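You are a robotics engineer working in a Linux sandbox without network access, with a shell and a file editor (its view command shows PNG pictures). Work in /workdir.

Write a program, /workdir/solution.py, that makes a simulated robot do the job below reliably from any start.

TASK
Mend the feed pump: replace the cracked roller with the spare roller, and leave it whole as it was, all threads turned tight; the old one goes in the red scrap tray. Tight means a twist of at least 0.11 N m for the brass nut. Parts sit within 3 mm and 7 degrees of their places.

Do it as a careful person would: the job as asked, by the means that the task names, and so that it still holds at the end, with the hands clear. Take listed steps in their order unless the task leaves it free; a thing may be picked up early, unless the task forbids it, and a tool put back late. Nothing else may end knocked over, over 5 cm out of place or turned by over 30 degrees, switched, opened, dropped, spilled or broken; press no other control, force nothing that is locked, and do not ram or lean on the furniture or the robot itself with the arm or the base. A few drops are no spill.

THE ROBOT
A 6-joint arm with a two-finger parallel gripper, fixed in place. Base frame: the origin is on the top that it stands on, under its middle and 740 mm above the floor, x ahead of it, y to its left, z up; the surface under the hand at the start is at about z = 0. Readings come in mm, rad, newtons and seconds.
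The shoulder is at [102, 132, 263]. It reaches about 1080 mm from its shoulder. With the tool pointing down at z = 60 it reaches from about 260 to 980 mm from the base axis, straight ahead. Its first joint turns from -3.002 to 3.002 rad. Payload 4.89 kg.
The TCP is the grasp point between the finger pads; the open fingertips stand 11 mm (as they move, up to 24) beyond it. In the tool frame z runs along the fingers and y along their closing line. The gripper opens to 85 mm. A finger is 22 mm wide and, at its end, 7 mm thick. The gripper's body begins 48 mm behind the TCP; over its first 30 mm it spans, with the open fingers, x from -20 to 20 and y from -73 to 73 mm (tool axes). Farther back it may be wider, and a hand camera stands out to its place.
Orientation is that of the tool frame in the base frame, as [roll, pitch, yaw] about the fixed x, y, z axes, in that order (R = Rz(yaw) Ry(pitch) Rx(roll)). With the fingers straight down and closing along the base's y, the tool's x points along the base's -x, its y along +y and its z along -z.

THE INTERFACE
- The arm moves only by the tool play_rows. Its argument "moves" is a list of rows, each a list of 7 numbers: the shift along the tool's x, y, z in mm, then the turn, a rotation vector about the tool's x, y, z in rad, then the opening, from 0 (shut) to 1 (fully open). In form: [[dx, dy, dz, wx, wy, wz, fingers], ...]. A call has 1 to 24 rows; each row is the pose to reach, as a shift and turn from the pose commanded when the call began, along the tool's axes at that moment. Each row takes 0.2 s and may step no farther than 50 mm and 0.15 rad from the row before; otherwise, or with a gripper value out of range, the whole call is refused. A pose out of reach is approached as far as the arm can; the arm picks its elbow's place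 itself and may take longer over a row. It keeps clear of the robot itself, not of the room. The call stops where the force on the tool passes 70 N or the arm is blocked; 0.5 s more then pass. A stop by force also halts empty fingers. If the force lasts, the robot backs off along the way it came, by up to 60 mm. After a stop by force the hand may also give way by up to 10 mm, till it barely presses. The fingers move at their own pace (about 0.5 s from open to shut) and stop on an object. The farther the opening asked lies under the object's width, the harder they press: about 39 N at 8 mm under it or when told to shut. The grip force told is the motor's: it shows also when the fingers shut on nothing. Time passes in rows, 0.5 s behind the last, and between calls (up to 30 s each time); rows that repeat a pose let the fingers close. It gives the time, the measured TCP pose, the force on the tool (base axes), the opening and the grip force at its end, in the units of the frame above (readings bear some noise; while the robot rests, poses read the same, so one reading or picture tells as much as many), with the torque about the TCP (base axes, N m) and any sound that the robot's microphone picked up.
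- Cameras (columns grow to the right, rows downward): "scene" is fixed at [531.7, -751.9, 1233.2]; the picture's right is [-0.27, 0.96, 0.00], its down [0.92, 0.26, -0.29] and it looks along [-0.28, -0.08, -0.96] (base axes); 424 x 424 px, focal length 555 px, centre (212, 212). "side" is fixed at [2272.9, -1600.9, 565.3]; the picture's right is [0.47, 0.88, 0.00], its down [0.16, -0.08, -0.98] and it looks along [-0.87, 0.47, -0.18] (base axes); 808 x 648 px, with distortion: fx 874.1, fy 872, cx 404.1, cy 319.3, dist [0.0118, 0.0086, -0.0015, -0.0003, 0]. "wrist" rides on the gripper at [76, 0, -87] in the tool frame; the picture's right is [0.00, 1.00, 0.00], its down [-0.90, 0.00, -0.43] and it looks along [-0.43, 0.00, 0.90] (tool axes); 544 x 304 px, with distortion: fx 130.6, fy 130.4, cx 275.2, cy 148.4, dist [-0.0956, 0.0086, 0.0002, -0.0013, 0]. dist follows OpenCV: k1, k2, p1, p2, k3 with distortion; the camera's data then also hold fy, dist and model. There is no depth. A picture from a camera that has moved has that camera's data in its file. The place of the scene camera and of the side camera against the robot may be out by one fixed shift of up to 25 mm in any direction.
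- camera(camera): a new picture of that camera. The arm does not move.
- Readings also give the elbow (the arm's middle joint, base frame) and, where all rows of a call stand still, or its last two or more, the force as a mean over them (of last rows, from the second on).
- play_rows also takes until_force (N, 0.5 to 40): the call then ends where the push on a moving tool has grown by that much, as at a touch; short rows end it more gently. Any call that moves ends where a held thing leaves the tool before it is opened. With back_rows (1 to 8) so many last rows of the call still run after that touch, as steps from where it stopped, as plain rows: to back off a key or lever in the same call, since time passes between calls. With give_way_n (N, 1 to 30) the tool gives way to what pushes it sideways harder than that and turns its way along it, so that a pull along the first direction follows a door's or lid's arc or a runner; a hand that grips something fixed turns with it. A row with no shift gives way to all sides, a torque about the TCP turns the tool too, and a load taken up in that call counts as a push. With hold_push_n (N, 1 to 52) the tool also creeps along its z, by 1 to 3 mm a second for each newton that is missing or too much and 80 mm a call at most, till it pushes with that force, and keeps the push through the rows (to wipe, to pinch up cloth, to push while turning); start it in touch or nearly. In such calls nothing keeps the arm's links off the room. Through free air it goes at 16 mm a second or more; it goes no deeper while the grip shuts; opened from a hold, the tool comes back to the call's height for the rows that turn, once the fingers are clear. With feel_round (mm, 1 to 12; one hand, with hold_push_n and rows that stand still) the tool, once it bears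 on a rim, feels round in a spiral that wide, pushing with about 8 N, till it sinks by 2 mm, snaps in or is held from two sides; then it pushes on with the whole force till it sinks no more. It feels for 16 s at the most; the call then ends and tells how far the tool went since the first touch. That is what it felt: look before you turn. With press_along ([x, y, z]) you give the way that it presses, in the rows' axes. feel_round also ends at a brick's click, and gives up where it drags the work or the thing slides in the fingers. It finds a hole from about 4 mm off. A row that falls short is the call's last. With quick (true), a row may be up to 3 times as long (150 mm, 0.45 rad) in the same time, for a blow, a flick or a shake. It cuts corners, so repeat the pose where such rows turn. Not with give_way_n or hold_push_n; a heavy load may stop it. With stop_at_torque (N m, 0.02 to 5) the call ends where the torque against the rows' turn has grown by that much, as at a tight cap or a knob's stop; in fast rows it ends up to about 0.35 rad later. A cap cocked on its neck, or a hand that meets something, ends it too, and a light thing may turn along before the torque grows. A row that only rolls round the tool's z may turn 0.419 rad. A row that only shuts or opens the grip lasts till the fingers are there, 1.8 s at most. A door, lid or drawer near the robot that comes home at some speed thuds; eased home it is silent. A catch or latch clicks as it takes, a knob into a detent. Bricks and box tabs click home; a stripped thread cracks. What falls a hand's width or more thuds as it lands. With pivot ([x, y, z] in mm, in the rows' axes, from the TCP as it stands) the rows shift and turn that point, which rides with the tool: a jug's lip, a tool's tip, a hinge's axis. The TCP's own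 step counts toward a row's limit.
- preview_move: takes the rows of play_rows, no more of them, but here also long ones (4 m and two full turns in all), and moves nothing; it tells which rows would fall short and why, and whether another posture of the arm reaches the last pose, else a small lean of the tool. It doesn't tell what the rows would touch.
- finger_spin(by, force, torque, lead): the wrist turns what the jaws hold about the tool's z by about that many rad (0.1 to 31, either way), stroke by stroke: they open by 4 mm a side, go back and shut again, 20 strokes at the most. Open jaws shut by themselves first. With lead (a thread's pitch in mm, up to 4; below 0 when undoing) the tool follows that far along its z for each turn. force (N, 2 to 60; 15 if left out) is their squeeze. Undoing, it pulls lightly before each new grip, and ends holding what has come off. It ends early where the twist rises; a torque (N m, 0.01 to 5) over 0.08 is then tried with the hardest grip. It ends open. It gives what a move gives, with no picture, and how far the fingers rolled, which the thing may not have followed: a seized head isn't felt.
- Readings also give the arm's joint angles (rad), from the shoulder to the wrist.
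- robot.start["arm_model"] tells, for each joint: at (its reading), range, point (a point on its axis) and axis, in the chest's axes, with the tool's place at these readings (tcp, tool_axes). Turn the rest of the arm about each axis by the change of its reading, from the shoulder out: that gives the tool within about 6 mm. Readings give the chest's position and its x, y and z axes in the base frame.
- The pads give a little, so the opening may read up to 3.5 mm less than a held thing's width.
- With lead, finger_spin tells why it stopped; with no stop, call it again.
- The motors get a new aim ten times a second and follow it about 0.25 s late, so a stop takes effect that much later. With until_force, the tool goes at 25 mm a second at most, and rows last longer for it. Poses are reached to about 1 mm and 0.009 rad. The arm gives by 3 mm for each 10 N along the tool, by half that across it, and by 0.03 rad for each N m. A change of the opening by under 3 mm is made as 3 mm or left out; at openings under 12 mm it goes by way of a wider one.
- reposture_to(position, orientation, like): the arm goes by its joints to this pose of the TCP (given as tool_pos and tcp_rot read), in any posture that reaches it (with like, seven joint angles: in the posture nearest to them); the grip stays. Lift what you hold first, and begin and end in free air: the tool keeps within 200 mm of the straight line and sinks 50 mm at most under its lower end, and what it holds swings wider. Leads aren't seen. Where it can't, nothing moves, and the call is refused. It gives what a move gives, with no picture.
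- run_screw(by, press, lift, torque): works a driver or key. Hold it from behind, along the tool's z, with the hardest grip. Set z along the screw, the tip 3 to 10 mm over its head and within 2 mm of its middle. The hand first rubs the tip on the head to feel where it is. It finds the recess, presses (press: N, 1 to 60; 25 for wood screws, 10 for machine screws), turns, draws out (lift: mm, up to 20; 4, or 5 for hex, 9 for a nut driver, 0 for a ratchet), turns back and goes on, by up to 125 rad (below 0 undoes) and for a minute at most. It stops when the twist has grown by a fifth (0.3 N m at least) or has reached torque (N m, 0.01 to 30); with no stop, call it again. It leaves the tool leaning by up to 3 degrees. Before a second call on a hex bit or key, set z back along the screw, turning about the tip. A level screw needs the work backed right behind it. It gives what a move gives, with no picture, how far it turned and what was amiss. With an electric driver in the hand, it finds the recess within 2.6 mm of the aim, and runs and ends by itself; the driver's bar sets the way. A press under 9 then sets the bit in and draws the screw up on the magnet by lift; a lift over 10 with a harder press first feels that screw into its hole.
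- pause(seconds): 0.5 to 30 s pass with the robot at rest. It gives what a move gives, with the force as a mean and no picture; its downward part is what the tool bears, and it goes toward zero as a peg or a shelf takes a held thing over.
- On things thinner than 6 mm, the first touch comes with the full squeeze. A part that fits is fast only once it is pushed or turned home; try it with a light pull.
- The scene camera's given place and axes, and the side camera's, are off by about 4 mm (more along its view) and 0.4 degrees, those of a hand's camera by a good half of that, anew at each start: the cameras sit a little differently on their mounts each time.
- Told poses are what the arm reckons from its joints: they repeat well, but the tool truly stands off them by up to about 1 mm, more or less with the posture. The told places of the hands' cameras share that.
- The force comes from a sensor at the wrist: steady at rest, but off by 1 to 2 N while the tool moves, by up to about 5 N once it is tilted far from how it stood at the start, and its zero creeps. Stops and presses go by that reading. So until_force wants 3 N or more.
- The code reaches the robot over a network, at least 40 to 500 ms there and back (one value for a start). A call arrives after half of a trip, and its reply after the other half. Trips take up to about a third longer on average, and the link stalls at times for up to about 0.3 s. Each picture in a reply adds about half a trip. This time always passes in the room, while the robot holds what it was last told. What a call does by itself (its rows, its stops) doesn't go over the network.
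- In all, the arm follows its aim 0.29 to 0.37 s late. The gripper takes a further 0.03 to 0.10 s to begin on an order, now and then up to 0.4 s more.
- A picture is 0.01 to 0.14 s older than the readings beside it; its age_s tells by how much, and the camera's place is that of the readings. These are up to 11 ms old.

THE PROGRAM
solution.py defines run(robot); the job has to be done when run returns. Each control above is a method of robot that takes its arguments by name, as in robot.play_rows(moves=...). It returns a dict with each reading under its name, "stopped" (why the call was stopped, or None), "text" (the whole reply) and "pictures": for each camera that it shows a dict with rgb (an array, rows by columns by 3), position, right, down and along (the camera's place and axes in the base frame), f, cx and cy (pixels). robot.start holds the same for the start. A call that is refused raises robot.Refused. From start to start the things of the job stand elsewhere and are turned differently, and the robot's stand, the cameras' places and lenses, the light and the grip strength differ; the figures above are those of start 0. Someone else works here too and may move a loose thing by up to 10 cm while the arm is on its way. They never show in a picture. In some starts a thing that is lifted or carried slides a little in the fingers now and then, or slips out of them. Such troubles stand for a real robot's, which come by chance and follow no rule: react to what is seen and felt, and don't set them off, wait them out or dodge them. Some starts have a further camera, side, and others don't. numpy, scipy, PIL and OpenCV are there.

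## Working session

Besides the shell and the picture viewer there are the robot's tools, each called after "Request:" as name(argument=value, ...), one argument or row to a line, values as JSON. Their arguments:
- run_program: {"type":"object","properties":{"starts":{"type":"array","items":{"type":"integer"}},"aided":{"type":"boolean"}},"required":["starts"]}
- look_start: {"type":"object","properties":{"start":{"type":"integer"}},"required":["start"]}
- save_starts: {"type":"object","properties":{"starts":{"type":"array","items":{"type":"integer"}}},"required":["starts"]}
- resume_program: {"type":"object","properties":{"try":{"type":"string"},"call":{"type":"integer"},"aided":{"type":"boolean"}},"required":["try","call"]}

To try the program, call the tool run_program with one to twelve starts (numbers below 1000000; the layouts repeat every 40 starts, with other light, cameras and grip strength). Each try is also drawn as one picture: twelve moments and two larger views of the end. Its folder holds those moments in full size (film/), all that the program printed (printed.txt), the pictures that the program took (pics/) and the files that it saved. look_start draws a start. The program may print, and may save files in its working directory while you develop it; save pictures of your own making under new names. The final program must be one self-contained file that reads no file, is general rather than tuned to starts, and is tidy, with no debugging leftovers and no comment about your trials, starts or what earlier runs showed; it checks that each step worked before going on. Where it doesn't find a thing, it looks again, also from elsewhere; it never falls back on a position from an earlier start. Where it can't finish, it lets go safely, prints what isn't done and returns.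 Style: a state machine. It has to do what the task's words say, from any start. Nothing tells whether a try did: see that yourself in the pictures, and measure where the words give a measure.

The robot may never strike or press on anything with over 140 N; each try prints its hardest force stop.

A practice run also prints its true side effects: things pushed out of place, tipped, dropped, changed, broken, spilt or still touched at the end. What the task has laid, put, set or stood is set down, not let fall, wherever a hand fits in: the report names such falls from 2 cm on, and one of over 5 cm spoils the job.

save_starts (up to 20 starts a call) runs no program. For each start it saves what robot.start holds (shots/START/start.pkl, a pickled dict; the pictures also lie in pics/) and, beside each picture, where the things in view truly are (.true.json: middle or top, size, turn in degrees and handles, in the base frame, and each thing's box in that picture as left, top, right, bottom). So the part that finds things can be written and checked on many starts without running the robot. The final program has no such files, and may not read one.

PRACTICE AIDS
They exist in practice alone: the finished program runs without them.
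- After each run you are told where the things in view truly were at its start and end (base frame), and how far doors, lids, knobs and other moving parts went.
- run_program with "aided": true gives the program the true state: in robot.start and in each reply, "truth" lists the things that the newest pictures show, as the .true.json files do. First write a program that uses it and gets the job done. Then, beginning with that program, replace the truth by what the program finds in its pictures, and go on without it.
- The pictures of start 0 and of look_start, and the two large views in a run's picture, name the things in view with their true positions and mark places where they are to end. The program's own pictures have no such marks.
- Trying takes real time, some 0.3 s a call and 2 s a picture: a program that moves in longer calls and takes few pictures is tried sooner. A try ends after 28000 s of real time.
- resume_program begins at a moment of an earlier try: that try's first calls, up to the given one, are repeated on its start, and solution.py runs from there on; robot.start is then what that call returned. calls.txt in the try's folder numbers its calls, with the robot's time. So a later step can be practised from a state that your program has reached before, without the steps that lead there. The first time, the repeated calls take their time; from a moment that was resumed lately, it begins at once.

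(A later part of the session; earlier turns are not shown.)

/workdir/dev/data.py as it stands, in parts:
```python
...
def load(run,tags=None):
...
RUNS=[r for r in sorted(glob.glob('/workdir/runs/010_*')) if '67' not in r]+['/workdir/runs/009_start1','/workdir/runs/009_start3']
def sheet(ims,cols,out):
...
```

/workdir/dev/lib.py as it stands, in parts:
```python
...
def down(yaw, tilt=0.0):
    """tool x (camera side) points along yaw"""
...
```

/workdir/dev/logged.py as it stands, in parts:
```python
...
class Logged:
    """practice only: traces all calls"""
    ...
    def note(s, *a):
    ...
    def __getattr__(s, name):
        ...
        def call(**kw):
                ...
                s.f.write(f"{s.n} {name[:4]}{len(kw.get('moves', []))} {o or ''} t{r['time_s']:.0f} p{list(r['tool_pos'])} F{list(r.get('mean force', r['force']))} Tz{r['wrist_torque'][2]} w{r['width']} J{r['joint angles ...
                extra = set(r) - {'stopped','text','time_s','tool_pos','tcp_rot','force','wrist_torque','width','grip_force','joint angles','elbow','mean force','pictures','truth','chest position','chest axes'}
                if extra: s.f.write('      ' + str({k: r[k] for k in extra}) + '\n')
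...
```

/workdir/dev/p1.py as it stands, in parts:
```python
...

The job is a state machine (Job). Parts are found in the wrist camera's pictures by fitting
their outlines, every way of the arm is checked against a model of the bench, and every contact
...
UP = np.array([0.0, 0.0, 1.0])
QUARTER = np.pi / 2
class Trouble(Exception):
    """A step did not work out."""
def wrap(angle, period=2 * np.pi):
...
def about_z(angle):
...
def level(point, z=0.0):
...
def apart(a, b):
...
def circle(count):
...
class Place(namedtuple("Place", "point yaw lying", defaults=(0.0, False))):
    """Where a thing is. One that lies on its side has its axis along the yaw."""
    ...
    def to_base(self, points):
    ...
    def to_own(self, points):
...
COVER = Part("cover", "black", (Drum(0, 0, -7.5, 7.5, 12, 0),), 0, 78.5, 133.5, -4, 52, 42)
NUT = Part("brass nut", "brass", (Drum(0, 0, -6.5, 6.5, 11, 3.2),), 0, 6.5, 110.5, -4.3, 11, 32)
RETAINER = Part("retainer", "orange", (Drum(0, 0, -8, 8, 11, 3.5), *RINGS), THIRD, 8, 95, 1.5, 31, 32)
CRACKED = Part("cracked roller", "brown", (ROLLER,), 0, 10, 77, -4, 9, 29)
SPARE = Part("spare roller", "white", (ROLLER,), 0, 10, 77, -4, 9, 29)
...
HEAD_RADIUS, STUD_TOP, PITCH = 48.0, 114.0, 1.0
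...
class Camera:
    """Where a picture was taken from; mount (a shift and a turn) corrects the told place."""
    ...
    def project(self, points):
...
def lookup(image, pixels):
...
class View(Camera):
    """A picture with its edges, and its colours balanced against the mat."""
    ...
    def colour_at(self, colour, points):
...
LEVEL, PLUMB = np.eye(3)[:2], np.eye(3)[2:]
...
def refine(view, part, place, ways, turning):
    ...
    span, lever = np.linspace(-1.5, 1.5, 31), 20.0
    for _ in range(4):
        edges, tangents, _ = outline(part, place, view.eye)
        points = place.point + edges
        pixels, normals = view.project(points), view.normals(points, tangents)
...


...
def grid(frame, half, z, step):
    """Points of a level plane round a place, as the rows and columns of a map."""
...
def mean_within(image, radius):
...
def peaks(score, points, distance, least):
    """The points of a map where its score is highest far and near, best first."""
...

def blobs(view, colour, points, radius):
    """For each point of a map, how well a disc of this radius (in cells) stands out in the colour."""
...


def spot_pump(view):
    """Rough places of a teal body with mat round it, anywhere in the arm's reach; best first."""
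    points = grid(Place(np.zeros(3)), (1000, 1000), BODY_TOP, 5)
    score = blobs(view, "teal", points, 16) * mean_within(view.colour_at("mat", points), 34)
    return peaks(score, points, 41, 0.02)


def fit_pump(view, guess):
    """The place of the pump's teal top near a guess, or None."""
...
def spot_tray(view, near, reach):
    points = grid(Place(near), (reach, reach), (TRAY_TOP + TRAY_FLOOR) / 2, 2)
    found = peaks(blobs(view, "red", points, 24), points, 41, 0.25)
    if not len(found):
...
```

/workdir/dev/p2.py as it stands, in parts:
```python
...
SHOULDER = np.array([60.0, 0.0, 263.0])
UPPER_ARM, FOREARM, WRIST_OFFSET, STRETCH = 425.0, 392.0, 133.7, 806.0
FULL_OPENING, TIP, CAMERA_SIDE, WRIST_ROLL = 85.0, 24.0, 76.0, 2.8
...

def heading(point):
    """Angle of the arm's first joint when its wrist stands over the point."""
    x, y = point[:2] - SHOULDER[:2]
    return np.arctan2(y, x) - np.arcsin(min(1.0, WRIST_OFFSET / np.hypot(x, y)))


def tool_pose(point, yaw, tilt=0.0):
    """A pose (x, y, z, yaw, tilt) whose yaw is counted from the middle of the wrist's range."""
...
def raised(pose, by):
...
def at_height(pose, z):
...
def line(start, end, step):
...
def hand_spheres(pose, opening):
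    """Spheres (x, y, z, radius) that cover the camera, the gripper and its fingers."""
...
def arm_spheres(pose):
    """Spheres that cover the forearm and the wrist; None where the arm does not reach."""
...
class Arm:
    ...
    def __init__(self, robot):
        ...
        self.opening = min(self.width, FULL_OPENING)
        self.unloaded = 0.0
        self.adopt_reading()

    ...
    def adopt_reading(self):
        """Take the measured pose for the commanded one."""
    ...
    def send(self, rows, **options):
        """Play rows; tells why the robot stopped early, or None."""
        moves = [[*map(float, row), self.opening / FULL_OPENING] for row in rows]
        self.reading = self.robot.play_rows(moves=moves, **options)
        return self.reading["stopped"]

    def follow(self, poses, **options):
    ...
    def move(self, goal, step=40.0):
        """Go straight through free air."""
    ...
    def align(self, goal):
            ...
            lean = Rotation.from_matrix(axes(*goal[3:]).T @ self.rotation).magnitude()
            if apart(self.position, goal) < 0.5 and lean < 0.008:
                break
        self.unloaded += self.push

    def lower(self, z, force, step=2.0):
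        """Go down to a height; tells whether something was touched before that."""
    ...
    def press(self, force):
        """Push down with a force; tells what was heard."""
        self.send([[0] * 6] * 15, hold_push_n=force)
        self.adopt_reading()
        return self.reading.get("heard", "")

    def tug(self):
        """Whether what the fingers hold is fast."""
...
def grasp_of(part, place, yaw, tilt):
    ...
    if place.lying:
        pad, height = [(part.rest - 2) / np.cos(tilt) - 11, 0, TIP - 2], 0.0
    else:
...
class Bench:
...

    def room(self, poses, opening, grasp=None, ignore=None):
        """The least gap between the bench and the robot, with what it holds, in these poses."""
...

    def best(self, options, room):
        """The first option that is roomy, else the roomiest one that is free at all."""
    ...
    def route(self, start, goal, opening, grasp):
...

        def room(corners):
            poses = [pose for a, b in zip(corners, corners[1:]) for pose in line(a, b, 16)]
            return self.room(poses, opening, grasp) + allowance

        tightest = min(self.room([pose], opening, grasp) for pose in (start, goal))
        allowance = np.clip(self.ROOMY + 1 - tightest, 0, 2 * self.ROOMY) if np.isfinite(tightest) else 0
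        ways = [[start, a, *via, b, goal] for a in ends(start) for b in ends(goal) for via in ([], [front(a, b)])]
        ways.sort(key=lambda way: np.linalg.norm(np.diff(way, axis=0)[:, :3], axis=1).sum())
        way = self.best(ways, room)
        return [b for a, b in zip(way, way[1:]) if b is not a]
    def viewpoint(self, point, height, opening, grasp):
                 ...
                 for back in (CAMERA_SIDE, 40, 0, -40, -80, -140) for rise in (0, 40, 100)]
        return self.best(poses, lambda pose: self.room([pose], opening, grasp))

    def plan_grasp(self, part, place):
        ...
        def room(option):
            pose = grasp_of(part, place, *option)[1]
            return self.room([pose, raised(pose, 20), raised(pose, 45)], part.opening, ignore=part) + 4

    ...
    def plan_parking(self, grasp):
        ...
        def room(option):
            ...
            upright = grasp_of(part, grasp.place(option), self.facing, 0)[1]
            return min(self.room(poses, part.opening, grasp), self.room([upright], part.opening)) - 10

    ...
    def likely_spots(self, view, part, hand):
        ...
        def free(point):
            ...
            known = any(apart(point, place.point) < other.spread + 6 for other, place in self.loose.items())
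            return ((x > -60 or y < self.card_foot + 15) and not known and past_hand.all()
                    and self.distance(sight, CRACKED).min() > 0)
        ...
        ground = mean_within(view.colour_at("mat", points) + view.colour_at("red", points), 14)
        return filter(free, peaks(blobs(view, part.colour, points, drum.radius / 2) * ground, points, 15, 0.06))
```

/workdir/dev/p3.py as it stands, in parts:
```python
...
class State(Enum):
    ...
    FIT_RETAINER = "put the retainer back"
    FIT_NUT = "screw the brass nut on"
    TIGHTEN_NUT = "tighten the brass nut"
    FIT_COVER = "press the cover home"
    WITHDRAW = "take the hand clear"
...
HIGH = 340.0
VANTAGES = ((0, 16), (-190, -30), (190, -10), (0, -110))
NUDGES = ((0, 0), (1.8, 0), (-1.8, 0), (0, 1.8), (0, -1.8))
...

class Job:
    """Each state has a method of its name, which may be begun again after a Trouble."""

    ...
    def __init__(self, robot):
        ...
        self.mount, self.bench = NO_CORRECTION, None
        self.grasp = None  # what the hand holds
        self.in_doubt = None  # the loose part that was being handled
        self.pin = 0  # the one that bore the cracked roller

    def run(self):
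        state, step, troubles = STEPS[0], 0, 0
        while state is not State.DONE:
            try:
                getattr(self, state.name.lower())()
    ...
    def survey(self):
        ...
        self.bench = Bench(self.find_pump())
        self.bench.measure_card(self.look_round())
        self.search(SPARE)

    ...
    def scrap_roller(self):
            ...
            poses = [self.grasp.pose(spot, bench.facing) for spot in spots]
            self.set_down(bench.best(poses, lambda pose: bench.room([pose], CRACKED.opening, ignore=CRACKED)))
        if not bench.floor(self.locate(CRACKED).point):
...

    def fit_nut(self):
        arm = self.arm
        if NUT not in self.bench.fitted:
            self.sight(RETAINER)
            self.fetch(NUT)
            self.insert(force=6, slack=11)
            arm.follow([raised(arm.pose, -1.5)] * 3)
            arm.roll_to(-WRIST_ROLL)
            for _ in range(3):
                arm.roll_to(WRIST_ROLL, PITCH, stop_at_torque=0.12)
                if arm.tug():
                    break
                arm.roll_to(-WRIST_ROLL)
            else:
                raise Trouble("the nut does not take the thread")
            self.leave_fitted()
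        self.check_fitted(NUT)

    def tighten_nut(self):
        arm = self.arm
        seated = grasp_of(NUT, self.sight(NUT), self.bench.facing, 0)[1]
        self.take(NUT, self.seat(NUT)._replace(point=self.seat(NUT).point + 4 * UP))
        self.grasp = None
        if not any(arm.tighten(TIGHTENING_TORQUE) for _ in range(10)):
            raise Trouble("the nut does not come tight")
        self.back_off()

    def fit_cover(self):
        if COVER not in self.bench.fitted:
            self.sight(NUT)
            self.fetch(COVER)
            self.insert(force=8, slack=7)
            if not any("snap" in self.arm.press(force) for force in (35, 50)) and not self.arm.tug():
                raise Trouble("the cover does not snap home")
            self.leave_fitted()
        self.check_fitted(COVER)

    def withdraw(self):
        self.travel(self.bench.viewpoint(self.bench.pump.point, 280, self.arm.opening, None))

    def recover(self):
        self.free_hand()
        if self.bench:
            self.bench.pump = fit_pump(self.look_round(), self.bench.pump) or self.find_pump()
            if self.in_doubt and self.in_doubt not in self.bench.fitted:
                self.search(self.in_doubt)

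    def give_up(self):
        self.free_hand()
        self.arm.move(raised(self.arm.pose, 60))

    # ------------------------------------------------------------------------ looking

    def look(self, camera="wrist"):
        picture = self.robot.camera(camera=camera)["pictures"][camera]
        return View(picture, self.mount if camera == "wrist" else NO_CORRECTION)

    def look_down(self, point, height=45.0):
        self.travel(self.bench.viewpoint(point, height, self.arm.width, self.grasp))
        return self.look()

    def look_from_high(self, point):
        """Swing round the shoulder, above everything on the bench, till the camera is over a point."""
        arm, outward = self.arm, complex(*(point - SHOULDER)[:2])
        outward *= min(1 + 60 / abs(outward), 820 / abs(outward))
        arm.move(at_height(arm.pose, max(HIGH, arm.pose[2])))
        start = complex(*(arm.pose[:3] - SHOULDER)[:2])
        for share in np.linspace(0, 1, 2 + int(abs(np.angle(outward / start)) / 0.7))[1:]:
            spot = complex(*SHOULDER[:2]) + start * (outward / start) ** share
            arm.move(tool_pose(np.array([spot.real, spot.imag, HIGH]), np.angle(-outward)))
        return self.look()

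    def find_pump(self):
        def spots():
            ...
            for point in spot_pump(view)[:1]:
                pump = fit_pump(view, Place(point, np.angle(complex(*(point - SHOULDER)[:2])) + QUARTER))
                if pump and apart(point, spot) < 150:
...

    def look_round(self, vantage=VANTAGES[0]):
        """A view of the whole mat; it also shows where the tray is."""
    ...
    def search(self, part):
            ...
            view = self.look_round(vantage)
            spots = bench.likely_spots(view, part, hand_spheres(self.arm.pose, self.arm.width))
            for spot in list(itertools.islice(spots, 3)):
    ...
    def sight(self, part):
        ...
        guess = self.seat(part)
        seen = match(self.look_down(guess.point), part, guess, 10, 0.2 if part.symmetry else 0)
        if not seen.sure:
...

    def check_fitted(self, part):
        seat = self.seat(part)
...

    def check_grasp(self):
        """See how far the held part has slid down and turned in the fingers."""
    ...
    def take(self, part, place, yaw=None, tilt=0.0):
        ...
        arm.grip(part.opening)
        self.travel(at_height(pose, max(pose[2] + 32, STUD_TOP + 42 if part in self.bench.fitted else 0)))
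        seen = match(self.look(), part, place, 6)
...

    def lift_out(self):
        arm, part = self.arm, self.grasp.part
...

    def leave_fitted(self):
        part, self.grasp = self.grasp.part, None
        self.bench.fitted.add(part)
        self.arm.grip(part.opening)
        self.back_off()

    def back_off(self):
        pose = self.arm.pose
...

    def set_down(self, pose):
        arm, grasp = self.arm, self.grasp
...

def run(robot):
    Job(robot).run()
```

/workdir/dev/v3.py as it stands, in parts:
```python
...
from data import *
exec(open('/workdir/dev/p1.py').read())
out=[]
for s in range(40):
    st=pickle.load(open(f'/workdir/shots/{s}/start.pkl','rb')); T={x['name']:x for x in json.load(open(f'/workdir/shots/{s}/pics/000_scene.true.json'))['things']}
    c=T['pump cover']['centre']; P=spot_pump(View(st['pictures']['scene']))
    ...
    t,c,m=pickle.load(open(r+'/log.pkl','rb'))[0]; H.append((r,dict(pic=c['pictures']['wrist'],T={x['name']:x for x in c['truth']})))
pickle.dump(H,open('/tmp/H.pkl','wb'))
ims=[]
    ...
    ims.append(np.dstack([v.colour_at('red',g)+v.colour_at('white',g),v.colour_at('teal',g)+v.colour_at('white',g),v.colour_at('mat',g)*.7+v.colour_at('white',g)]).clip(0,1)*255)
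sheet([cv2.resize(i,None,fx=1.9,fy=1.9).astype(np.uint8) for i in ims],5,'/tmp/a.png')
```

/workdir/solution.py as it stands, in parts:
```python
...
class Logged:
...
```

```bash
cd /workdir; python3 - <<'E'
s=open('dev/p1.py').read()
a=s.index('def blobs'); b=s.index('def spot_pump')
s=s[:a]+'''def blobs(view, colour, points, radius, ring):
    """For each point of a map, how well a disc stands out in the colour from a ring (radii in cells)."""
    disc, size = mean_within(view.colour_at(colour, points), radius), int(ring)
    rim = cv2.circle(np.zeros((2 * size + 1, 2 * size + 1), np.uint8), (size, size), size, 1)
    return disc - (cv2.dilate(disc, rim) + cv2.filter2D(disc, -1, rim / rim.sum())) / 2


'''+s[b:]
s=s.replace('blobs(view, "teal", points, 16) *','blobs(view, "teal", points, 16, 34) *').replace('blobs(view, "red", points, 24)','blobs(view, "red", points, 24, 52)')
open('dev/p1.py','w').write(s)

s=open('dev/p2.py').read()
s=s.replace("""        for _ in range(4):
            self.adopt_reading()
            stopped""","""        for _ in range(4):
            stopped""").replace("""lean < 0.008:
                break
""","""lean < 0.008:
                break
            self.adopt_reading()
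""")
s=s.replace("        self.unloaded = 0.0\n","        self.unloaded, self.heard = 0.0, \"\"\n")
s=s.replace("""        self.reading = self.robot.play_rows(moves=moves, **options)
""","""        self.reading = self.robot.play_rows(moves=moves, **options)
        self.heard += self.reading.get("heard", "")
""")
s=s.replace('''        """Push down with a force; tells what was heard."""
        self.send([[0] * 6] * 15, hold_push_n=force)
        self.adopt_reading()
        return self.reading.get("heard", "")
''','''        """Push down with a force for a while, then ease off."""
        pose = self.pose
        self.send([[0] * 6] * 15, hold_push_n=force)
        self.adopt_reading()
''')
s=s.replace("- 11, 0, TIP - 2], 0.0","- 11, 0, TIP], 0.0")
a=s.index('    def room(self, poses'); b=s.index('    def best(')
s=s[:a]+'''    def gaps(self, poses, opening, grasp=None, ignore=None):
        """For each pose, the least gap between the bench and the robot with what it holds."""
        def gap(pose):
            arm = arm_spheres(pose)
            if arm is None:
                return -100.0
            spheres = np.vstack([arm, hand_spheres(pose, opening)] + ([grasp.spheres(pose)] if grasp else []))
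            return (self.distance(spheres[:, :3], ignore) - spheres[:, 3]).min()

        return np.array([gap(pose) for pose in poses])

'''+s[b:]
a=s.index('        def room(corners):'); b=s.index('        ways = [[start')
s=s[:a]+'''        def room(corners):
            """Near its ends a way may be as tight as they are."""
            poses = np.array([pose for a, b in zip(corners, corners[1:]) for pose in line(a, b, 16)])
            near = [gap + 0.3 * np.linalg.norm((poses - end)[:, :3], axis=1) for end, gap in zip((start, goal), tight)]
            allowance = np.clip(self.ROOMY + 1 - np.minimum(*near), 0, 25)
            return (self.gaps(poses, opening, grasp) + allowance).min()

        tight = self.gaps([start, goal], opening, grasp)
'''+s[b:]
s=s.replace("lambda pose: self.room([pose], opening, grasp))","lambda pose: self.gaps([pose], opening, grasp)[0])")
s=s.replace("self.room([pose, raised(pose, 20), raised(pose, 45)], part.opening, ignore=part) + 4","self.gaps([pose, raised(pose, 20), raised(pose, 45)], part.opening, ignore=part).min() + 4")
s=s.replace("return min(self.room(poses, part.opening, grasp), self.room([upright], part.opening)) - 10","return min(*self.gaps(poses, part.opening, grasp), *self.gaps([upright], part.opening)) - 10")
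s=s.replace("""            return ((x > -60 or y < self.card_foot + 15) and""","""            return (-290 < y < (self.card_foot + 15 if x < -60 else 95) and""")
s=s.replace("""        return filter(free, peaks(blobs(view, part.colour, points, drum.radius / 2) * ground, points, 15, 0.06))""",
"""        score = blobs(view, part.colour, points, drum.radius / 2, (part.spread + drum.radius) / 2 + 3)
        return filter(free, peaks(score * ground, points, 15, 0.05))""")
open('dev/p2.py','w').write(s)

s=open('dev/p3.py').read()
s=s.replace('''    FIT_NUT = "screw the brass nut on"
    TIGHTEN_NUT = "tighten the brass nut"
''','''    FIT_NUT = "screw the brass nut on tight"
''')
s=s.replace("VANTAGES = ((0, 16), (-190, -30), (190, -10), (0, -110))","VANTAGES = ((0, 16, HIGH), (-190, -30, 220), (190, -10, 220), (0, -110, 220))")
s=s.replace("""        self.bench.measure_card(self.look_round())
""","""        self.look_round()
""")
s=s.replace("bench.room([pose], CRACKED.opening, ignore=CRACKED)","bench.gaps([pose], CRACKED.opening, ignore=CRACKED)[0]")
a=s.index('    def fit_nut(self):'); b=s.index('    def withdraw(self):')
s=s[:a]+'''    def fit_nut(self):
        if NUT in self.bench.fitted:
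            on_stud = self.sight(NUT)
            self.take(NUT, on_stud._replace(point=on_stud.point + 4 * UP))
        else:
            self.sight(RETAINER)
            self.fetch(NUT)
            self.insert(force=6, slack=11)
        self.screw_down()
        if not any(self.arm.tighten(TIGHTENING_TORQUE) for _ in range(10)):
            raise Trouble("the nut does not come tight")
        self.leave_fitted()
        height = match(self.look(), NUT, self.seat(NUT), 7, ways=PLUMB).place.point[2] - NUT.seat
        if height > 2.5:
            self.remove_nut()
            raise Trouble("the nut jammed above its seat")
        self.check_fitted(NUT)

    def fit_cover(self):
        arm = self.arm
        if COVER in self.bench.fitted:
            self.take(COVER, self.sight(COVER))
        else:
            self.sight(NUT)
            self.fetch(COVER)
            arm.heard = ""
            self.insert(force=8, slack=7)
        for force in (30, 50, 50):
            if "snap" not in arm.heard:
                arm.press(force)
        if "snap" not in arm.heard:
            raise Trouble("the cover does not snap home")
        self.leave_fitted()
        self.check_fitted(COVER)

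'''+s[b:]
a=s.index('    def recover(self):'); b=s.index('    # ------------------------------------------------------------------------ looking')
s=s[:a]+'''    def recover(self):
        self.free_hand()
        if not self.bench:
            return
        bench, part = self.bench, self.in_doubt
        bench.pump = fit_pump(self.look_round(), bench.pump) or self.find_pump()
        if part and part not in bench.loose and self.in_seat(part):
            bench.fitted.add(part)
        elif part:
            bench.fitted.discard(part)
            self.locate(part)

    def give_up(self):
        try:
            self.free_hand()
        except Trouble:
            self.arm.lower(TIP + 2, 5)
            self.arm.grip(COVER.opening)
        self.arm.move(raised(self.arm.pose, 50))

'''+s[b:]
a=s.index('    def look_from_high'); b=s.index('    def find_pump')
s=s[:a]+'''    def look_from_high(self, point):
        """Swing round the shoulder, above everything on the bench, till the camera is over a point."""
        arm = self.arm
        arm.move(at_height(arm.pose, max(HIGH, arm.pose[2])))
        start, goal = bearing(arm.pose), bearing(point)
        radius = min(apart(point, SHOULDER) + 60, 820)
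        for angle in np.linspace(start, goal, 2 + int(abs(goal - start) / 0.8))[1:]:
            arm.move(tool_pose(level(SHOULDER, HIGH) + about_z(angle) @ [radius, 0, 0], angle + np.pi))
        return self.look()

'''+s[b:]
s=s.replace("np.angle(complex(*(point - SHOULDER)[:2])) + QUARTER","bearing(point) + QUARTER")
a=s.index('    def look_round'); b=s.index('            spots = bench.likely_spots')
s=s[:a]+'''    def look_round(self):
        """A view of the whole mat, which shows where the tray and the nearest card stand."""
        bench = self.bench
        view = self.look_down(bench.frame.to_base(VANTAGES[0]), 0)
        bench.tray = spot_tray(view, bench.frame.to_base([200, -60, 0]), 260)
        bench.measure_card(view)
        return view

    def search(self, part):
        """Look closely at each likely spot, as seen from one side after the other."""
        bench = self.bench
        bench.loose.pop(part, None)
        for vantage in VANTAGES:
            view = self.look_down(bench.frame.to_base(vantage), 0)
'''+s[b:]
s=s.replace("guess, 10, 0.2 if","guess, 12, 0.2 if")
a=s.index('    def check_fitted'); b=s.index('    def check_grasp')
s=s[:a]+'''    def in_seat(self, part):
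        seat = self.seat(part)
        return match(self.look_down(level(self.bench.pump.point, part.seat)), part, seat, 6).sure

    def check_fitted(self, part):
        if not self.in_seat(part):
            raise Trouble(f"the {part.name} is not to be seen in its seat")
        self.in_doubt = None

'''+s[b:]
s=s.replace('''    def lift_out(self):''','''    def screw_down(self):
        """Find the start of the thread under a light push, then run the nut most of the way down."""
        arm = self.arm
        arm.follow([raised(arm.pose, -1.5)] * 3)
        arm.roll_to(-WRIST_ROLL)
        for _ in range(3):
            stopped = arm.roll_to(WRIST_ROLL, PITCH, stop_at_torque=0.12)
            if arm.tug():
                break
            arm.roll_to(-WRIST_ROLL, PITCH / 2)
        else:
            self.bench.fitted.discard(NUT)
            raise Trouble("the nut does not take the thread")
        self.bench.fitted.add(NUT)
        for _ in range(5):
            if stopped:
                break
            arm.grip(NUT.opening)
            arm.roll_to(-WRIST_ROLL)
            arm.grip(0)
            stopped = arm.roll_to(WRIST_ROLL, PITCH, stop_at_torque=0.12)

    def lift_out(self):''')
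a=s.index('    def leave_fitted'); b=s.index('    def set_down')
s=s[:a]+'''    def leave_fitted(self):
        arm, part, self.grasp = self.arm, self.grasp.part, None
        self.bench.fitted.add(part)
        arm.grip(part.opening)
        arm.move(above_head(arm.pose), 12)

'''+s[b:]
s=s.replace("self.travel(at_height(pose, max(pose[2] + 32, STUD_TOP + 42 if part in self.bench.fitted else 0)))","self.travel(above_head(pose) if part in self.bench.fitted else raised(pose, 32))")
s=s.replace('''class Job:
''','''def above_head(pose):
    return at_height(pose, max(pose[2] + 32, STUD_TOP + 42))


class Job:
''')
a=s.index('            self.grasp = None\n            arm.grip(COVER.opening if'); b=s.index('\n\ndef run(robot)')
s=s[:a]+'''            self.grasp = None
            if not arm.opening:
                arm.grip(max(arm.width + 10, SPARE.opening))
            if self.bench and apart(arm.pose, self.bench.pump.point) < HEAD_RADIUS:
                arm.move(above_head(arm.pose), 12)
            elif arm.pose[2] < 60:
                arm.move(raised(arm.pose, 32), 12)
'''+s[b:]
open('dev/p3.py','w').write(s)

s=open('dev/p2.py').read()
s=s.replace('''def heading(point):
    """Angle of the arm's first joint when its wrist stands over the point."""
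    x, y = point[:2] - SHOULDER[:2]
    return np.arctan2(y, x) - np.arcsin(min(1.0, WRIST_OFFSET / np.hypot(x, y)))
''','''def bearing(point):
    return np.arctan2(point[1] - SHOULDER[1], point[0] - SHOULDER[0])


def heading(point):
    """Angle of the arm's first joint when its wrist stands over the point."""
    return bearing(point) - np.arcsin(min(1.0, WRIST_OFFSET / apart(point, SHOULDER)))
''')
s=s.replace('''        """Push down with a force for a while, then ease off."""
        pose = self.pose
        self.send([[0] * 6] * 15, hold_push_n=force)
        self.adopt_reading()
''','''        """Push down with a force for a while, then ease off."""
        self.send([[0] * 6] * 15, hold_push_n=force)
        self.adopt_reading()
''')
open('dev/p2.py','w').write(s)
E
cat > dev/hooks.py <<'E'

_match = match
_R = [None]
def match(view, part, guess, reach, swing=0.0, ways=LEVEL):
    seen = _match(view, part, guess, reach, swing, ways)
    robot = _R[0]
    import sys
    who = sys._getframe(1).f_code.co_name
    if who == 'match_loose': who = sys._getframe(2).f_code.co_name + ('L' if guess.lying else 'U')
    name = {'cover': 'pump cover', 'retainer': 'roller retainer'}.get(part.name, part.name)
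    err = ''
    T = robot.truth
    if T:
        if 'axis' not in robot.__dict__: robot.axis = (np.array(T['pump cover']['centre'], float), np.radians(T['pump cover']['yaw']))
        yaw0 = robot.axis[1]
        if name == 'rotor': c, y = level(robot.axis[0], 77), yaw0
        elif name in T and 'centre' in T[name]:
            c, y = np.array(T[name]['centre'], float), np.radians(T[name]['yaw'])
            if name == 'roller retainer': c = c + about_z(y) @ [0, 5.75, 0]
            if name == 'pump cover': c = c + [0, 0, 35.5]
        else: c = None
        if c is not None:
            err = f"err {np.round((seen.place.point - c) @ about_z(yaw0), 1).tolist()}"
            if part.symmetry: err += f" yaw {np.degrees(wrap(seen.place.yaw - y, part.symmetry)):.1f}"
    robot.note('M', who, part.name.replace(' ', '_'), f"e{seen.edge:.2f} c{seen.colour:.2f} d{np.round(seen.place.point - guess.point, 1).tolist()}", err)
    return seen

_solve = solve_mount
def solve_mount(s, h):
    r = _solve(s, h); _R[0].note('MOUNT', r[0][:3], np.degrees(r[0][3:]), float(r[1])); return r

def _wrap_state(name):
    fn = getattr(Job, name)
    def call(self, *a, **k):
        self.robot.note('STATE' if name.upper() in State.__members__ else '>', name, *[getattr(x, 'name', '') for x in a[:1]]); self.robot.tag = name
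        try: return fn(self, *a, **k)
        except Trouble as t:
            if name.upper() in State.__members__: self.robot.note('TROUBLE', str(t))
            raise
    setattr(Job, name, call)
for _n in [s.name.lower() for s in State if s is not State.DONE] + ['search', 'take', 'insert', 'set_down']: _wrap_state(_n)

def run(robot):
    _R[0] = robot = Logged(robot)
    Job(robot).run()
E
cat > dev/build.sh <<'E'
cd /workdir
cat dev/p1.py dev/p2.py dev/p3.py > /tmp/final.py
if [ "$1" = final ]; then cp /tmp/final.py solution.py; else cat /tmp/final.py dev/logged.py dev/hooks.py $2 > solution.py; fi
python3 -m py_compile solution.py; python3 -m pyflakes /tmp/final.py 2>/dev/null; wc -l /tmp/final.py
E
sed -i "s/'chest position','chest axes'}/'chest position','chest axes',\"joints allow a turn about the tool's z of\"} - {k for k in r if k.startswith('stopped in')}/" dev/logged.py
sh dev/build.sh; python3 /tmp/v4.py | cut -c1-70 | awk 'NR%2==1'; python3 dev/v3.py 2>&1 | head -1
```

```text
1163 /tmp/final.py
40 [-3.  4.] -0.3 tray [-3.  2.] foot 64.0 [5, 167, 468, 484, 402] 1.0
44 [0. 4.] -0.2 tray [-0.  0.] foot 21.0 [2, 168, 398, 186, 498] 1.0
49 [1. 7.] 0.1 tray [1. 4.] foot 65.0 [3, 423, 440, 437, 301] 0.9
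52 [-1.  4.] -0.2 tray [-2.  2.] foot 61.0 [4, 537, 548, 547, 483] 0.9
65 [-2.  3.] -0.5 tray [-4.  0.] foot 62.0 [1, 412, 526, 425, 330] 1.0
71 [1. 5.] -0.0 tray [-2.  4.] foot 62.0 [3, 280, 454, 459, 395] 0.9
t3 [-5.  3.] -0.3 tray [-5.  1.] foot 61.0 [5, 524, 532, 470, 632] 0.9
10 [-2.  5.] 0.5 tray [-2.  3.] foot 42.0 [3, 486, 355, 184, 505] 1.0
t2 [-1.  7.] 0.4 tray [1. 5.] foot 66.0 [4, 526, 374, 541, 535] 0.9
t3 [-4.  3.] 0.6 tray [-5.  2.] foot 64.0 [3, 524, 213, 529, 632] 0.8
33 [-5.  4.] 0.0 tray [-7.  3.] foot 64.0 [5, 198, 172, 157, 418] 0.9
38 [-2.  4.] -0.6 tray [-3.  1.] foot 54.0 [3, 546, 554, 493, 554] 0.9
t8 [-2.  2.] 0.2 tray [-2. -0.] foot 65.0 [1, 459, 284, 384, 451] 0.8
[[32], [56, 295, 430], [43, 335], [29, 1441, 1755], [31, 269], [5], [32, 276], [47, 1487, 249], [52, 1897, 1648], [56, 275], [8, 815, 866], [35, 267], [43, 280], [10], [67], [29, 291], [7], [10], [39, 1417, 254], [29, 263], [31, 242], [55, 1755, 251], [36, 256, 1241], [64], [63], [11], [56, 289], [42, 264], [34, 249], [83, 253], [22], [23], [75], [22], [22], [15, 279], [15], [29, 266], [29, 280], [15]]
```

```bash
cd /workdir; wc -l dev/p[123].py; grep -h "def " /tmp/final.py | sed 's/(.*//' | sort | uniq -d; cat > /tmp/v6.py <<'E'
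import sys,time,pickle,re; sys.path.insert(0,'/workdir/dev')
from data import *
exec(open('/tmp/final.py').read())
for s in range(40):
    t0=time.time()
    T={x['name']:x for x in json.load(open(f'/workdir/shots/{s}/pics/000_scene.true.json'))['things']}
    c=level(T['pump cover']['centre']); yaw=np.radians(T['pump cover']['yaw'])
    B=Bench(Place(c,yaw)); B.tray=B.frame.to_base([270,-5,0]); B.card_foot={4:20,10:41,1:43,29:53,38:54}.get(s,62)
    sp=Place(np.array(T['spare roller']['centre'],float)); B.loose[SPARE]=sp; o=[]
    for part in (COVER,NUT,RETAINER):
        g,p=grasp_of(part,Place(level(c,part.seat),yaw),B.facing,0); B.fitted.remove(part)
        q=B.plan_parking(g); start=at_height(p,STUD_TOP+18+part.rest+TIP+part.tips); r=B.route(start,raised(q,35),22,g)
        B.loose[part]=g.place(q); o.append((B.frame.to_own(q[:3])[:2].round().astype(int).tolist(),len(r)))
    y,t=B.plan_grasp(SPARE,sp); g,p=grasp_of(SPARE,sp,y,t)
    g2,_=grasp_of(CRACKED,sp,B.facing,0)
    print(s,B.frame.to_own(sp.point)[:2].astype(int),o,'turn',int(np.degrees(y-B.facing)),t,int(B.gaps([p],29,ignore=SPARE)[0]),'tray',int(B.gaps([g2.pose(B.tray+14*UP,B.facing)],29,ignore=CRACKED)[0]),round(time.time()-t0,1))
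E
python3 /tmp/v6.py | sed 's/, /,/g'
```

```text
  345 dev/p1.py
  362 dev/p2.py
  456 dev/p3.py
 1163 total
        def room
    def __init__
0 [-151  -74] [([-320,-40],2),([-100,-120],2),([-180,-140],2)] turn 0 0 23 tray 11 0.4
1 [-195  -54] [([140,-120],2),([-100,-120],2),([-200,-140],2)] turn 0 0 26 tray 10 0.2
2 [-201  -85] [([-40,-160],2),([160,-60],3),([-280,-40],3)] turn 0 0 32 tray 15 0.2
3 [-208  -45] [([-60,-180],2),([160,-60],3),([-300,-40],3)] turn 0 0 30 tray 13 0.1
4 [ -57 -143] [([-220,-60],2),([160,-60],3),([100,-120],2)] turn 0 0 17 tray 13 0.2
5 [ -65 -125] [([-240,-40],2),([-140,-120],2),([160,-60],2)] turn 0 0 10 tray 9 0.5
6 [-198  -68] [([120,-140],2),([-100,-120],2),([-280,-40],3)] turn 0 0 27 tray 8 0.2
7 [-118 -100] [([-300,-40],2),([-180,-120],2),([160,-60],2)] turn 0 0 12 tray 9 0.4
8 [-129   40] [([-100,-160],2),([160,-60],3),([100,-120],2)] turn 0 0.35 8 tray 15 0.2
9 [-99 -75] [([-280,-40],2),([-100,-120],2),([-180,-140],2)] turn 74 0 8 tray 11 0.4
10 [-173  -63] [([100,-160],2),([-100,-120],2),([-180,-160],2)] turn 0 0 23 tray 6 0.1
11 [ -65 -136] [([-220,-40],2),([160,-60],3),([-140,-140],2)] turn 0 0 17 tray 9 0.6
12 [-222  -42] [([-80,-160],2),([160,-60],3),([120,-140],2)] turn 0 0 30 tray 10 0.2
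13 [ -70 -127] [([-240,-40],2),([-140,-120],2),([160,-60],2)] turn 0 0 15 tray 9 0.5
14 [180   6] [([-180,-40],2),([-80,-140],2),([160,-80],2)] turn 59 0.2 11 tray 9 0.5
15 [  73 -161] [([-180,-40],2),([160,-60],3),([-20,-180],2)] turn 0 0 32 tray 4 0.1
16 [-166  -68] [([120,-140],2),([-100,-120],2),([-260,-40],3)] turn 0 0 35 tray 13 0.1
17 [108  -1] [([-180,-40],2),([160,-60],3),([-80,-140],2)] turn -105 -0.2 13 tray 7 0.6
18 [ -93 -113] [([-260,-40],2),([-160,-120],2),([160,-60],2)] turn 0 0 20 tray 9 0.5
19 [133 -20] [([-180,-40],2),([160,-80],3),([-80,-140],2)] turn 0 0 11 tray 7 0.5
20 [173  45] [([-180,-40],2),([-320,-80],2),([-80,-140],2)] turn 29 0.2 8 tray 11 0.5
21 [ -93 -112] [([-260,-40],2),([-140,-140],2),([160,-40],2)] turn 0 0 19 tray 11 0.7
22 [173   0] [([-180,-40],2),([-80,-140],2),([160,-80],2)] turn 0 0.2 8 tray 9 0.5
23 [-185  -23] [([-60,-160],2),([160,-60],3),([-260,-60],3)] turn 0 0 27 tray 15 0.2
24 [ -25 -123] [([-200,-40],2),([-100,-140],2),([160,-60],2)] turn 29 0 12 tray 9 0.5
25 [-99 -44] [([-300,-40],2),([-100,-120],2),([160,-60],2)] turn 74 0 9 tray 9 0.2
26 [-131  -29] [([-320,-40],2),([-100,-120],2),([160,-60],2)] turn 0 0 10 tray 9 0.2
27 [-108  -22] [([-300,-40],2),([-100,-120],2),([160,-60],2)] turn 59 0 8 tray 9 0.2
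28 [-146  -21] [([140,-140],2),([-100,-120],2),([-200,-100],3)] turn 0 0.2 23 tray 1 0.2
29 [-142  -39] [([120,-140],2),([-100,-120],2),([-220,-80],3)] turn 0 0 19 tray 8 0.1
30 [ -62 -186] [([-180,-40],2),([-80,-140],2),([160,-60],2)] turn -150 0.35 7 tray 9 0.5
31 [-121  -96] [([100,-160],2),([-160,-40],3),([-240,-80],3)] turn 0 0 11 tray 6 0.1
32 [-189  -26] [([120,-140],2),([-100,-120],2),([-200,-120],2)] turn 0 0 21 tray 8 0.1
33 [148  68] [([-180,-40],2),([-80,-140],2),([160,-60],2)] turn 29 0.35 8 tray 9 0.5
34 [-123 -121] [([-300,-40],2),([-160,-80],3),([160,-60],2)] turn 0 0 22 tray 9 0.4
35 [-122   34] [([-100,-160],2),([160,-60],3),([100,-120],2)] turn -30 0.2 8 tray 15 0.2
36 [132  16] [([-180,-40],2),([-80,-140],2),([160,-80],2)] turn 0 0.2 10 tray 9 0.5
37 [-167  -78] [([120,-140],2),([-100,-120],2),([-240,-40],3)] turn 0 0 26 tray 13 0.1
38 [-228    7] [([140,-140],2),([-100,-120],2),([-180,-80],2)] turn 0 0.2 12 tray 1 0.2
39 [-132 -131] [([-300,-40],2),([-160,-80],3),([160,-60],2)] turn 0 0 27 tray 9 0.4
```

```bash
cd /workdir; cat > /tmp/v7.py <<'E'
import sys,time,pickle,re; sys.path.insert(0,'/workdir/dev')
from data import *
exec(open('/tmp/final.py').read())
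for r in RUNS:
    s=int(r.split('start')[1])%40
    T={x['name']:x for x in json.load(open(f'/workdir/shots/{s}/pics/000_scene.true.json'))['things']}
    c=level(T['pump cover']['centre']); yaw=np.radians(T['pump cover']['yaw']); F=Place(c,yaw); out=[]
    for l in open(r+'/trace.txt'):
        m=re.match(r'(\d+) play.* p(\[[^]]*\]).* J(-?[\d.]+)',l)
        if not m: continue
        p=np.array(eval(m.group(2))); pose=np.array([*p,heading(p)+np.pi-float(m.group(3)),0]); a=arm_spheres(pose)
        if a is None: continue
        S=np.vstack([a,hand_spheres(pose,30)]); g=to_sheet(F.to_own(S[:,:3]),-45,375,(100,0),(159,265))-S[:,3]
        out.append((round(g.min(),1),int(m.group(1)),int(g.argmin()),F.to_own(p).astype(int).tolist()))
    out.sort(); print(r[-2:],out[0],[o for o in out if abs(o[3][0]-out[0][3][0])>30][0])
E
python3 /tmp/v7.py | sed 's/np.float64//g'
```

```text
40 ((13.7), 148, 11, [255, -14, 34]) ((45.6), 106, 34, [0, 0, 120])
42 ((24.3), 147, 22, [254, -15, 34]) ((44.8), 103, 34, [0, 1, 119])
44 ((21.9), 145, 22, [255, -14, 34]) ((46.0), 105, 34, [0, 0, 120])
46 ((18.0), 146, 22, [254, -15, 34]) ((45.7), 209, 34, [0, 0, 120])
49 ((14.2), 146, 11, [255, -15, 34]) ((46.1), 207, 34, [0, 0, 120])
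50 ((17.2), 147, 22, [255, -16, 33]) ((45.9), 107, 34, [0, 0, 119])
52 ((20.5), 146, 22, [255, -15, 34]) ((46.3), 105, 34, [0, 0, 121])
56 ((22.2), 146, 22, [255, -15, 34]) ((46.2), 105, 34, [0, 0, 120])
65 ((17.1), 144, 11, [255, -15, 33]) ((45.9), 103, 34, [0, 0, 119])
69 ((17.1), 143, 22, [254, -14, 34]) ((46.2), 103, 34, [0, 0, 121])
71 ((17.6), 146, 22, [254, -16, 33]) ((46.2), 104, 34, [0, 0, 119])
t1 ((20.1), 156, 22, [253, -15, 34]) ((46.1), 115, 34, [0, 0, 120])
t3 ((22.7), 147, 22, [255, -15, 34]) ((46.3), 104, 34, [0, 0, 120])
```

```bash
cd /workdir; cat > /tmp/v8.py <<'E'
import sys,time,pickle,re; sys.path.insert(0,'/workdir/dev')
from data import *
exec(open('/tmp/final.py').read())
ims=[]
for s in (25,0,5,28,38,15,1,4):
    st=pickle.load(open(f'/workdir/shots/{s}/start.pkl','rb'))
    T={x['name']:x for x in json.load(open(f'/workdir/shots/{s}/pics/000_scene.true.json'))['things']}
    F=Place(level(T['pump cover']['centre']),np.radians(T['pump cover']['yaw'])); p=st['pictures']['scene']; C=Camera(p,NO_CORRECTION)
    im=cv2.resize(p['rgb'],None,fx=3,fy=3,interpolation=cv2.INTER_CUBIC)
    for P in ([(-45,100,0),(375,100,0),(375,159,265),(-45,159,265)],[(-65,-60,54),(65,-60,54),(65,60,54),(-65,60,54)],[(-60,62,0),(-515,62,0),(-515,196,265),(-60,196,265)]):
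        cv2.polylines(im,[((C.project(F.to_base(P))+.5)*3).astype(np.int32)],True,(255,0,255),1)
    u,v=(C.project(F.to_base([100,100,100]))*3).astype(int); im=cv2.copyMakeBorder(im,400,400,400,400,0)[v+400-250:v+400+250,u+400-240:u+400+240].copy()
    cv2.putText(im,str(s),(5,20),0,0.7,(255,0,0),2); ims.append(im)
sheet(ims,4,'/tmp/a.png')
E
python3 /tmp/v8.py
```

```text
(no output)
```

View /tmp/a.png

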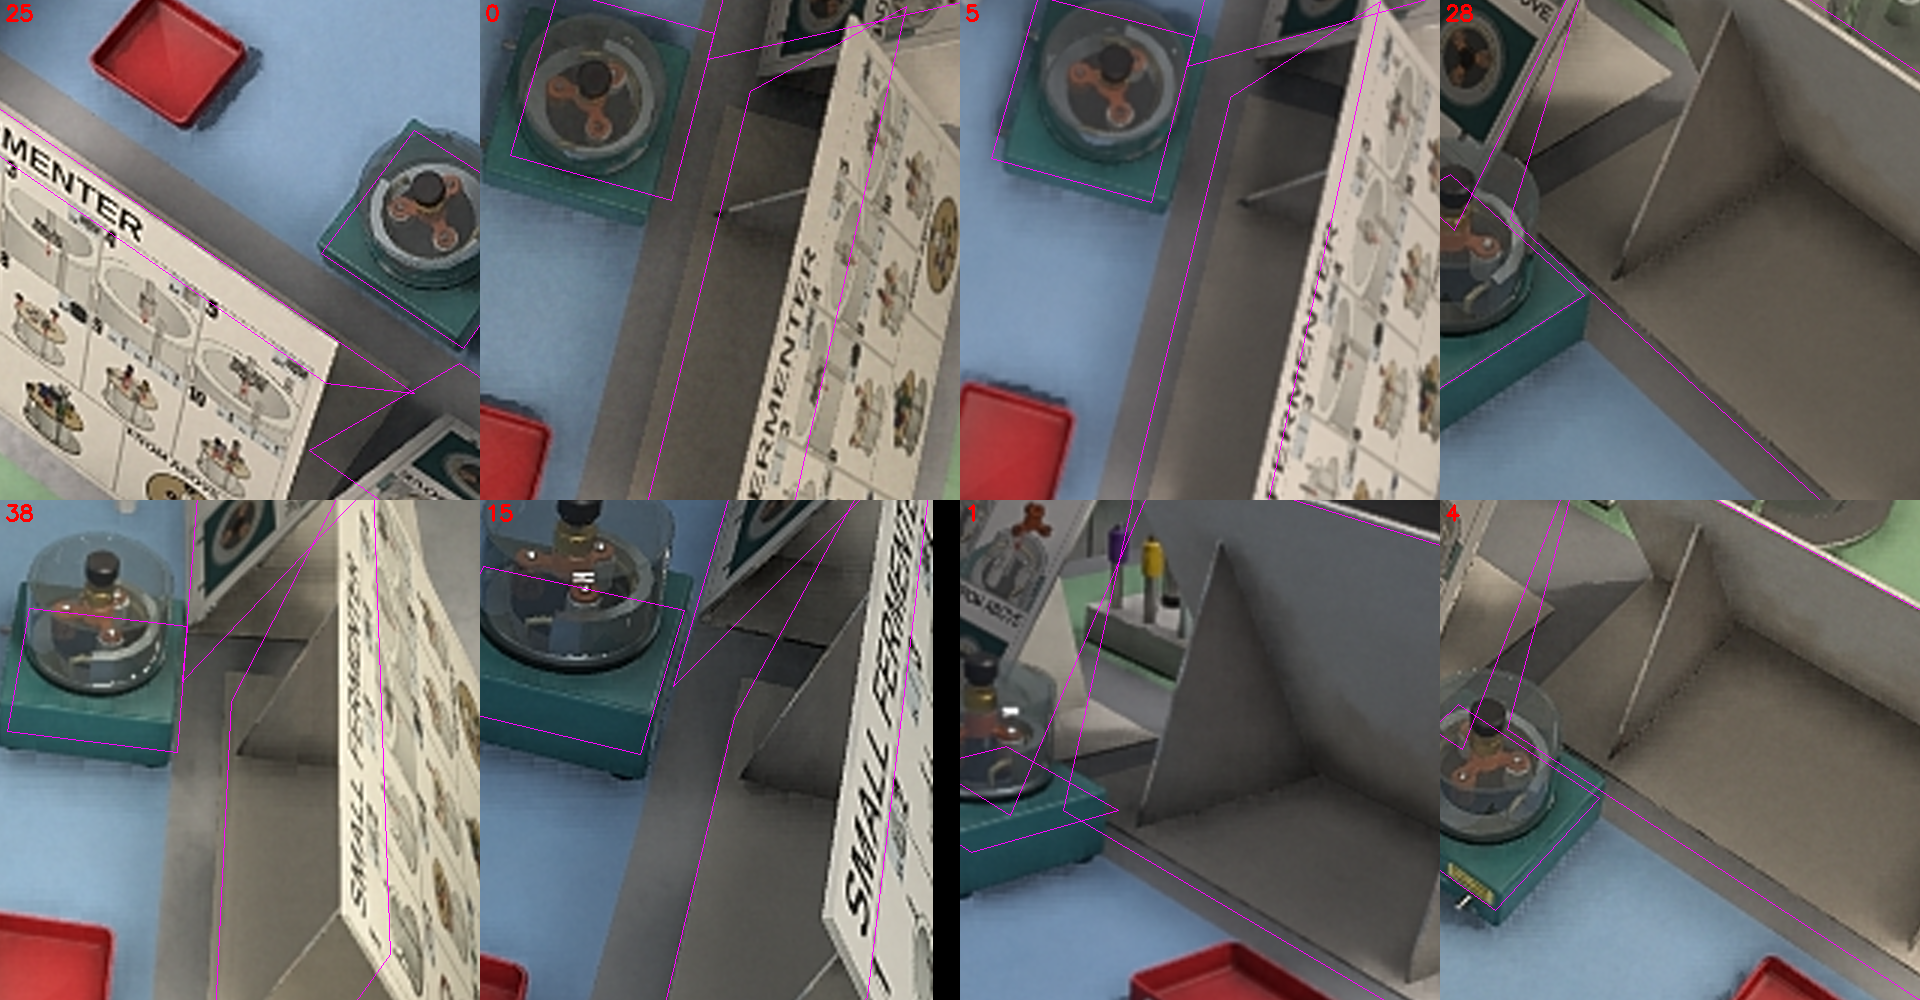

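```bash
cd /workdir; cat > /tmp/v9.py <<'E'
import sys,time,pickle,re; sys.path.insert(0,'/workdir/dev')
from data import *
exec(open('/tmp/final.py').read())
H=pickle.load(open('/tmp/H.pkl','rb')); ims=[]; seen=set()
for r,d in H:
    s=int(r.split('start')[1])%40
    if s in seen: continue
    seen.add(s)
    v=View(d['pic']); c=level(d['T']['pump cover']['centre']); yaw=np.radians(d['T']['pump cover']['yaw'])
    B=Bench(Place(c,yaw)); p=fit_pump(v,Place(c,yaw)); F=Place(p.point,yaw)
    g=grid(Place(F.to_base([160,110,0]),yaw),(300,70),0,1)[::-1]
    im=lookup(d['pic']['rgb'],v.project(g)).astype(float); im=np.clip(im*150/np.median(im)*0.9,0,255).astype(np.uint8)
    for y in (80,100,120): im[180-y,::6]=(255,0,255)
    cv2.putText(im,str(s),(5,20),0,0.7,(255,0,0),2); ims.append(im)
sheet(ims,3,'/tmp/a.png')
E
python3 /tmp/v9.py
```

```text
(no output)
```

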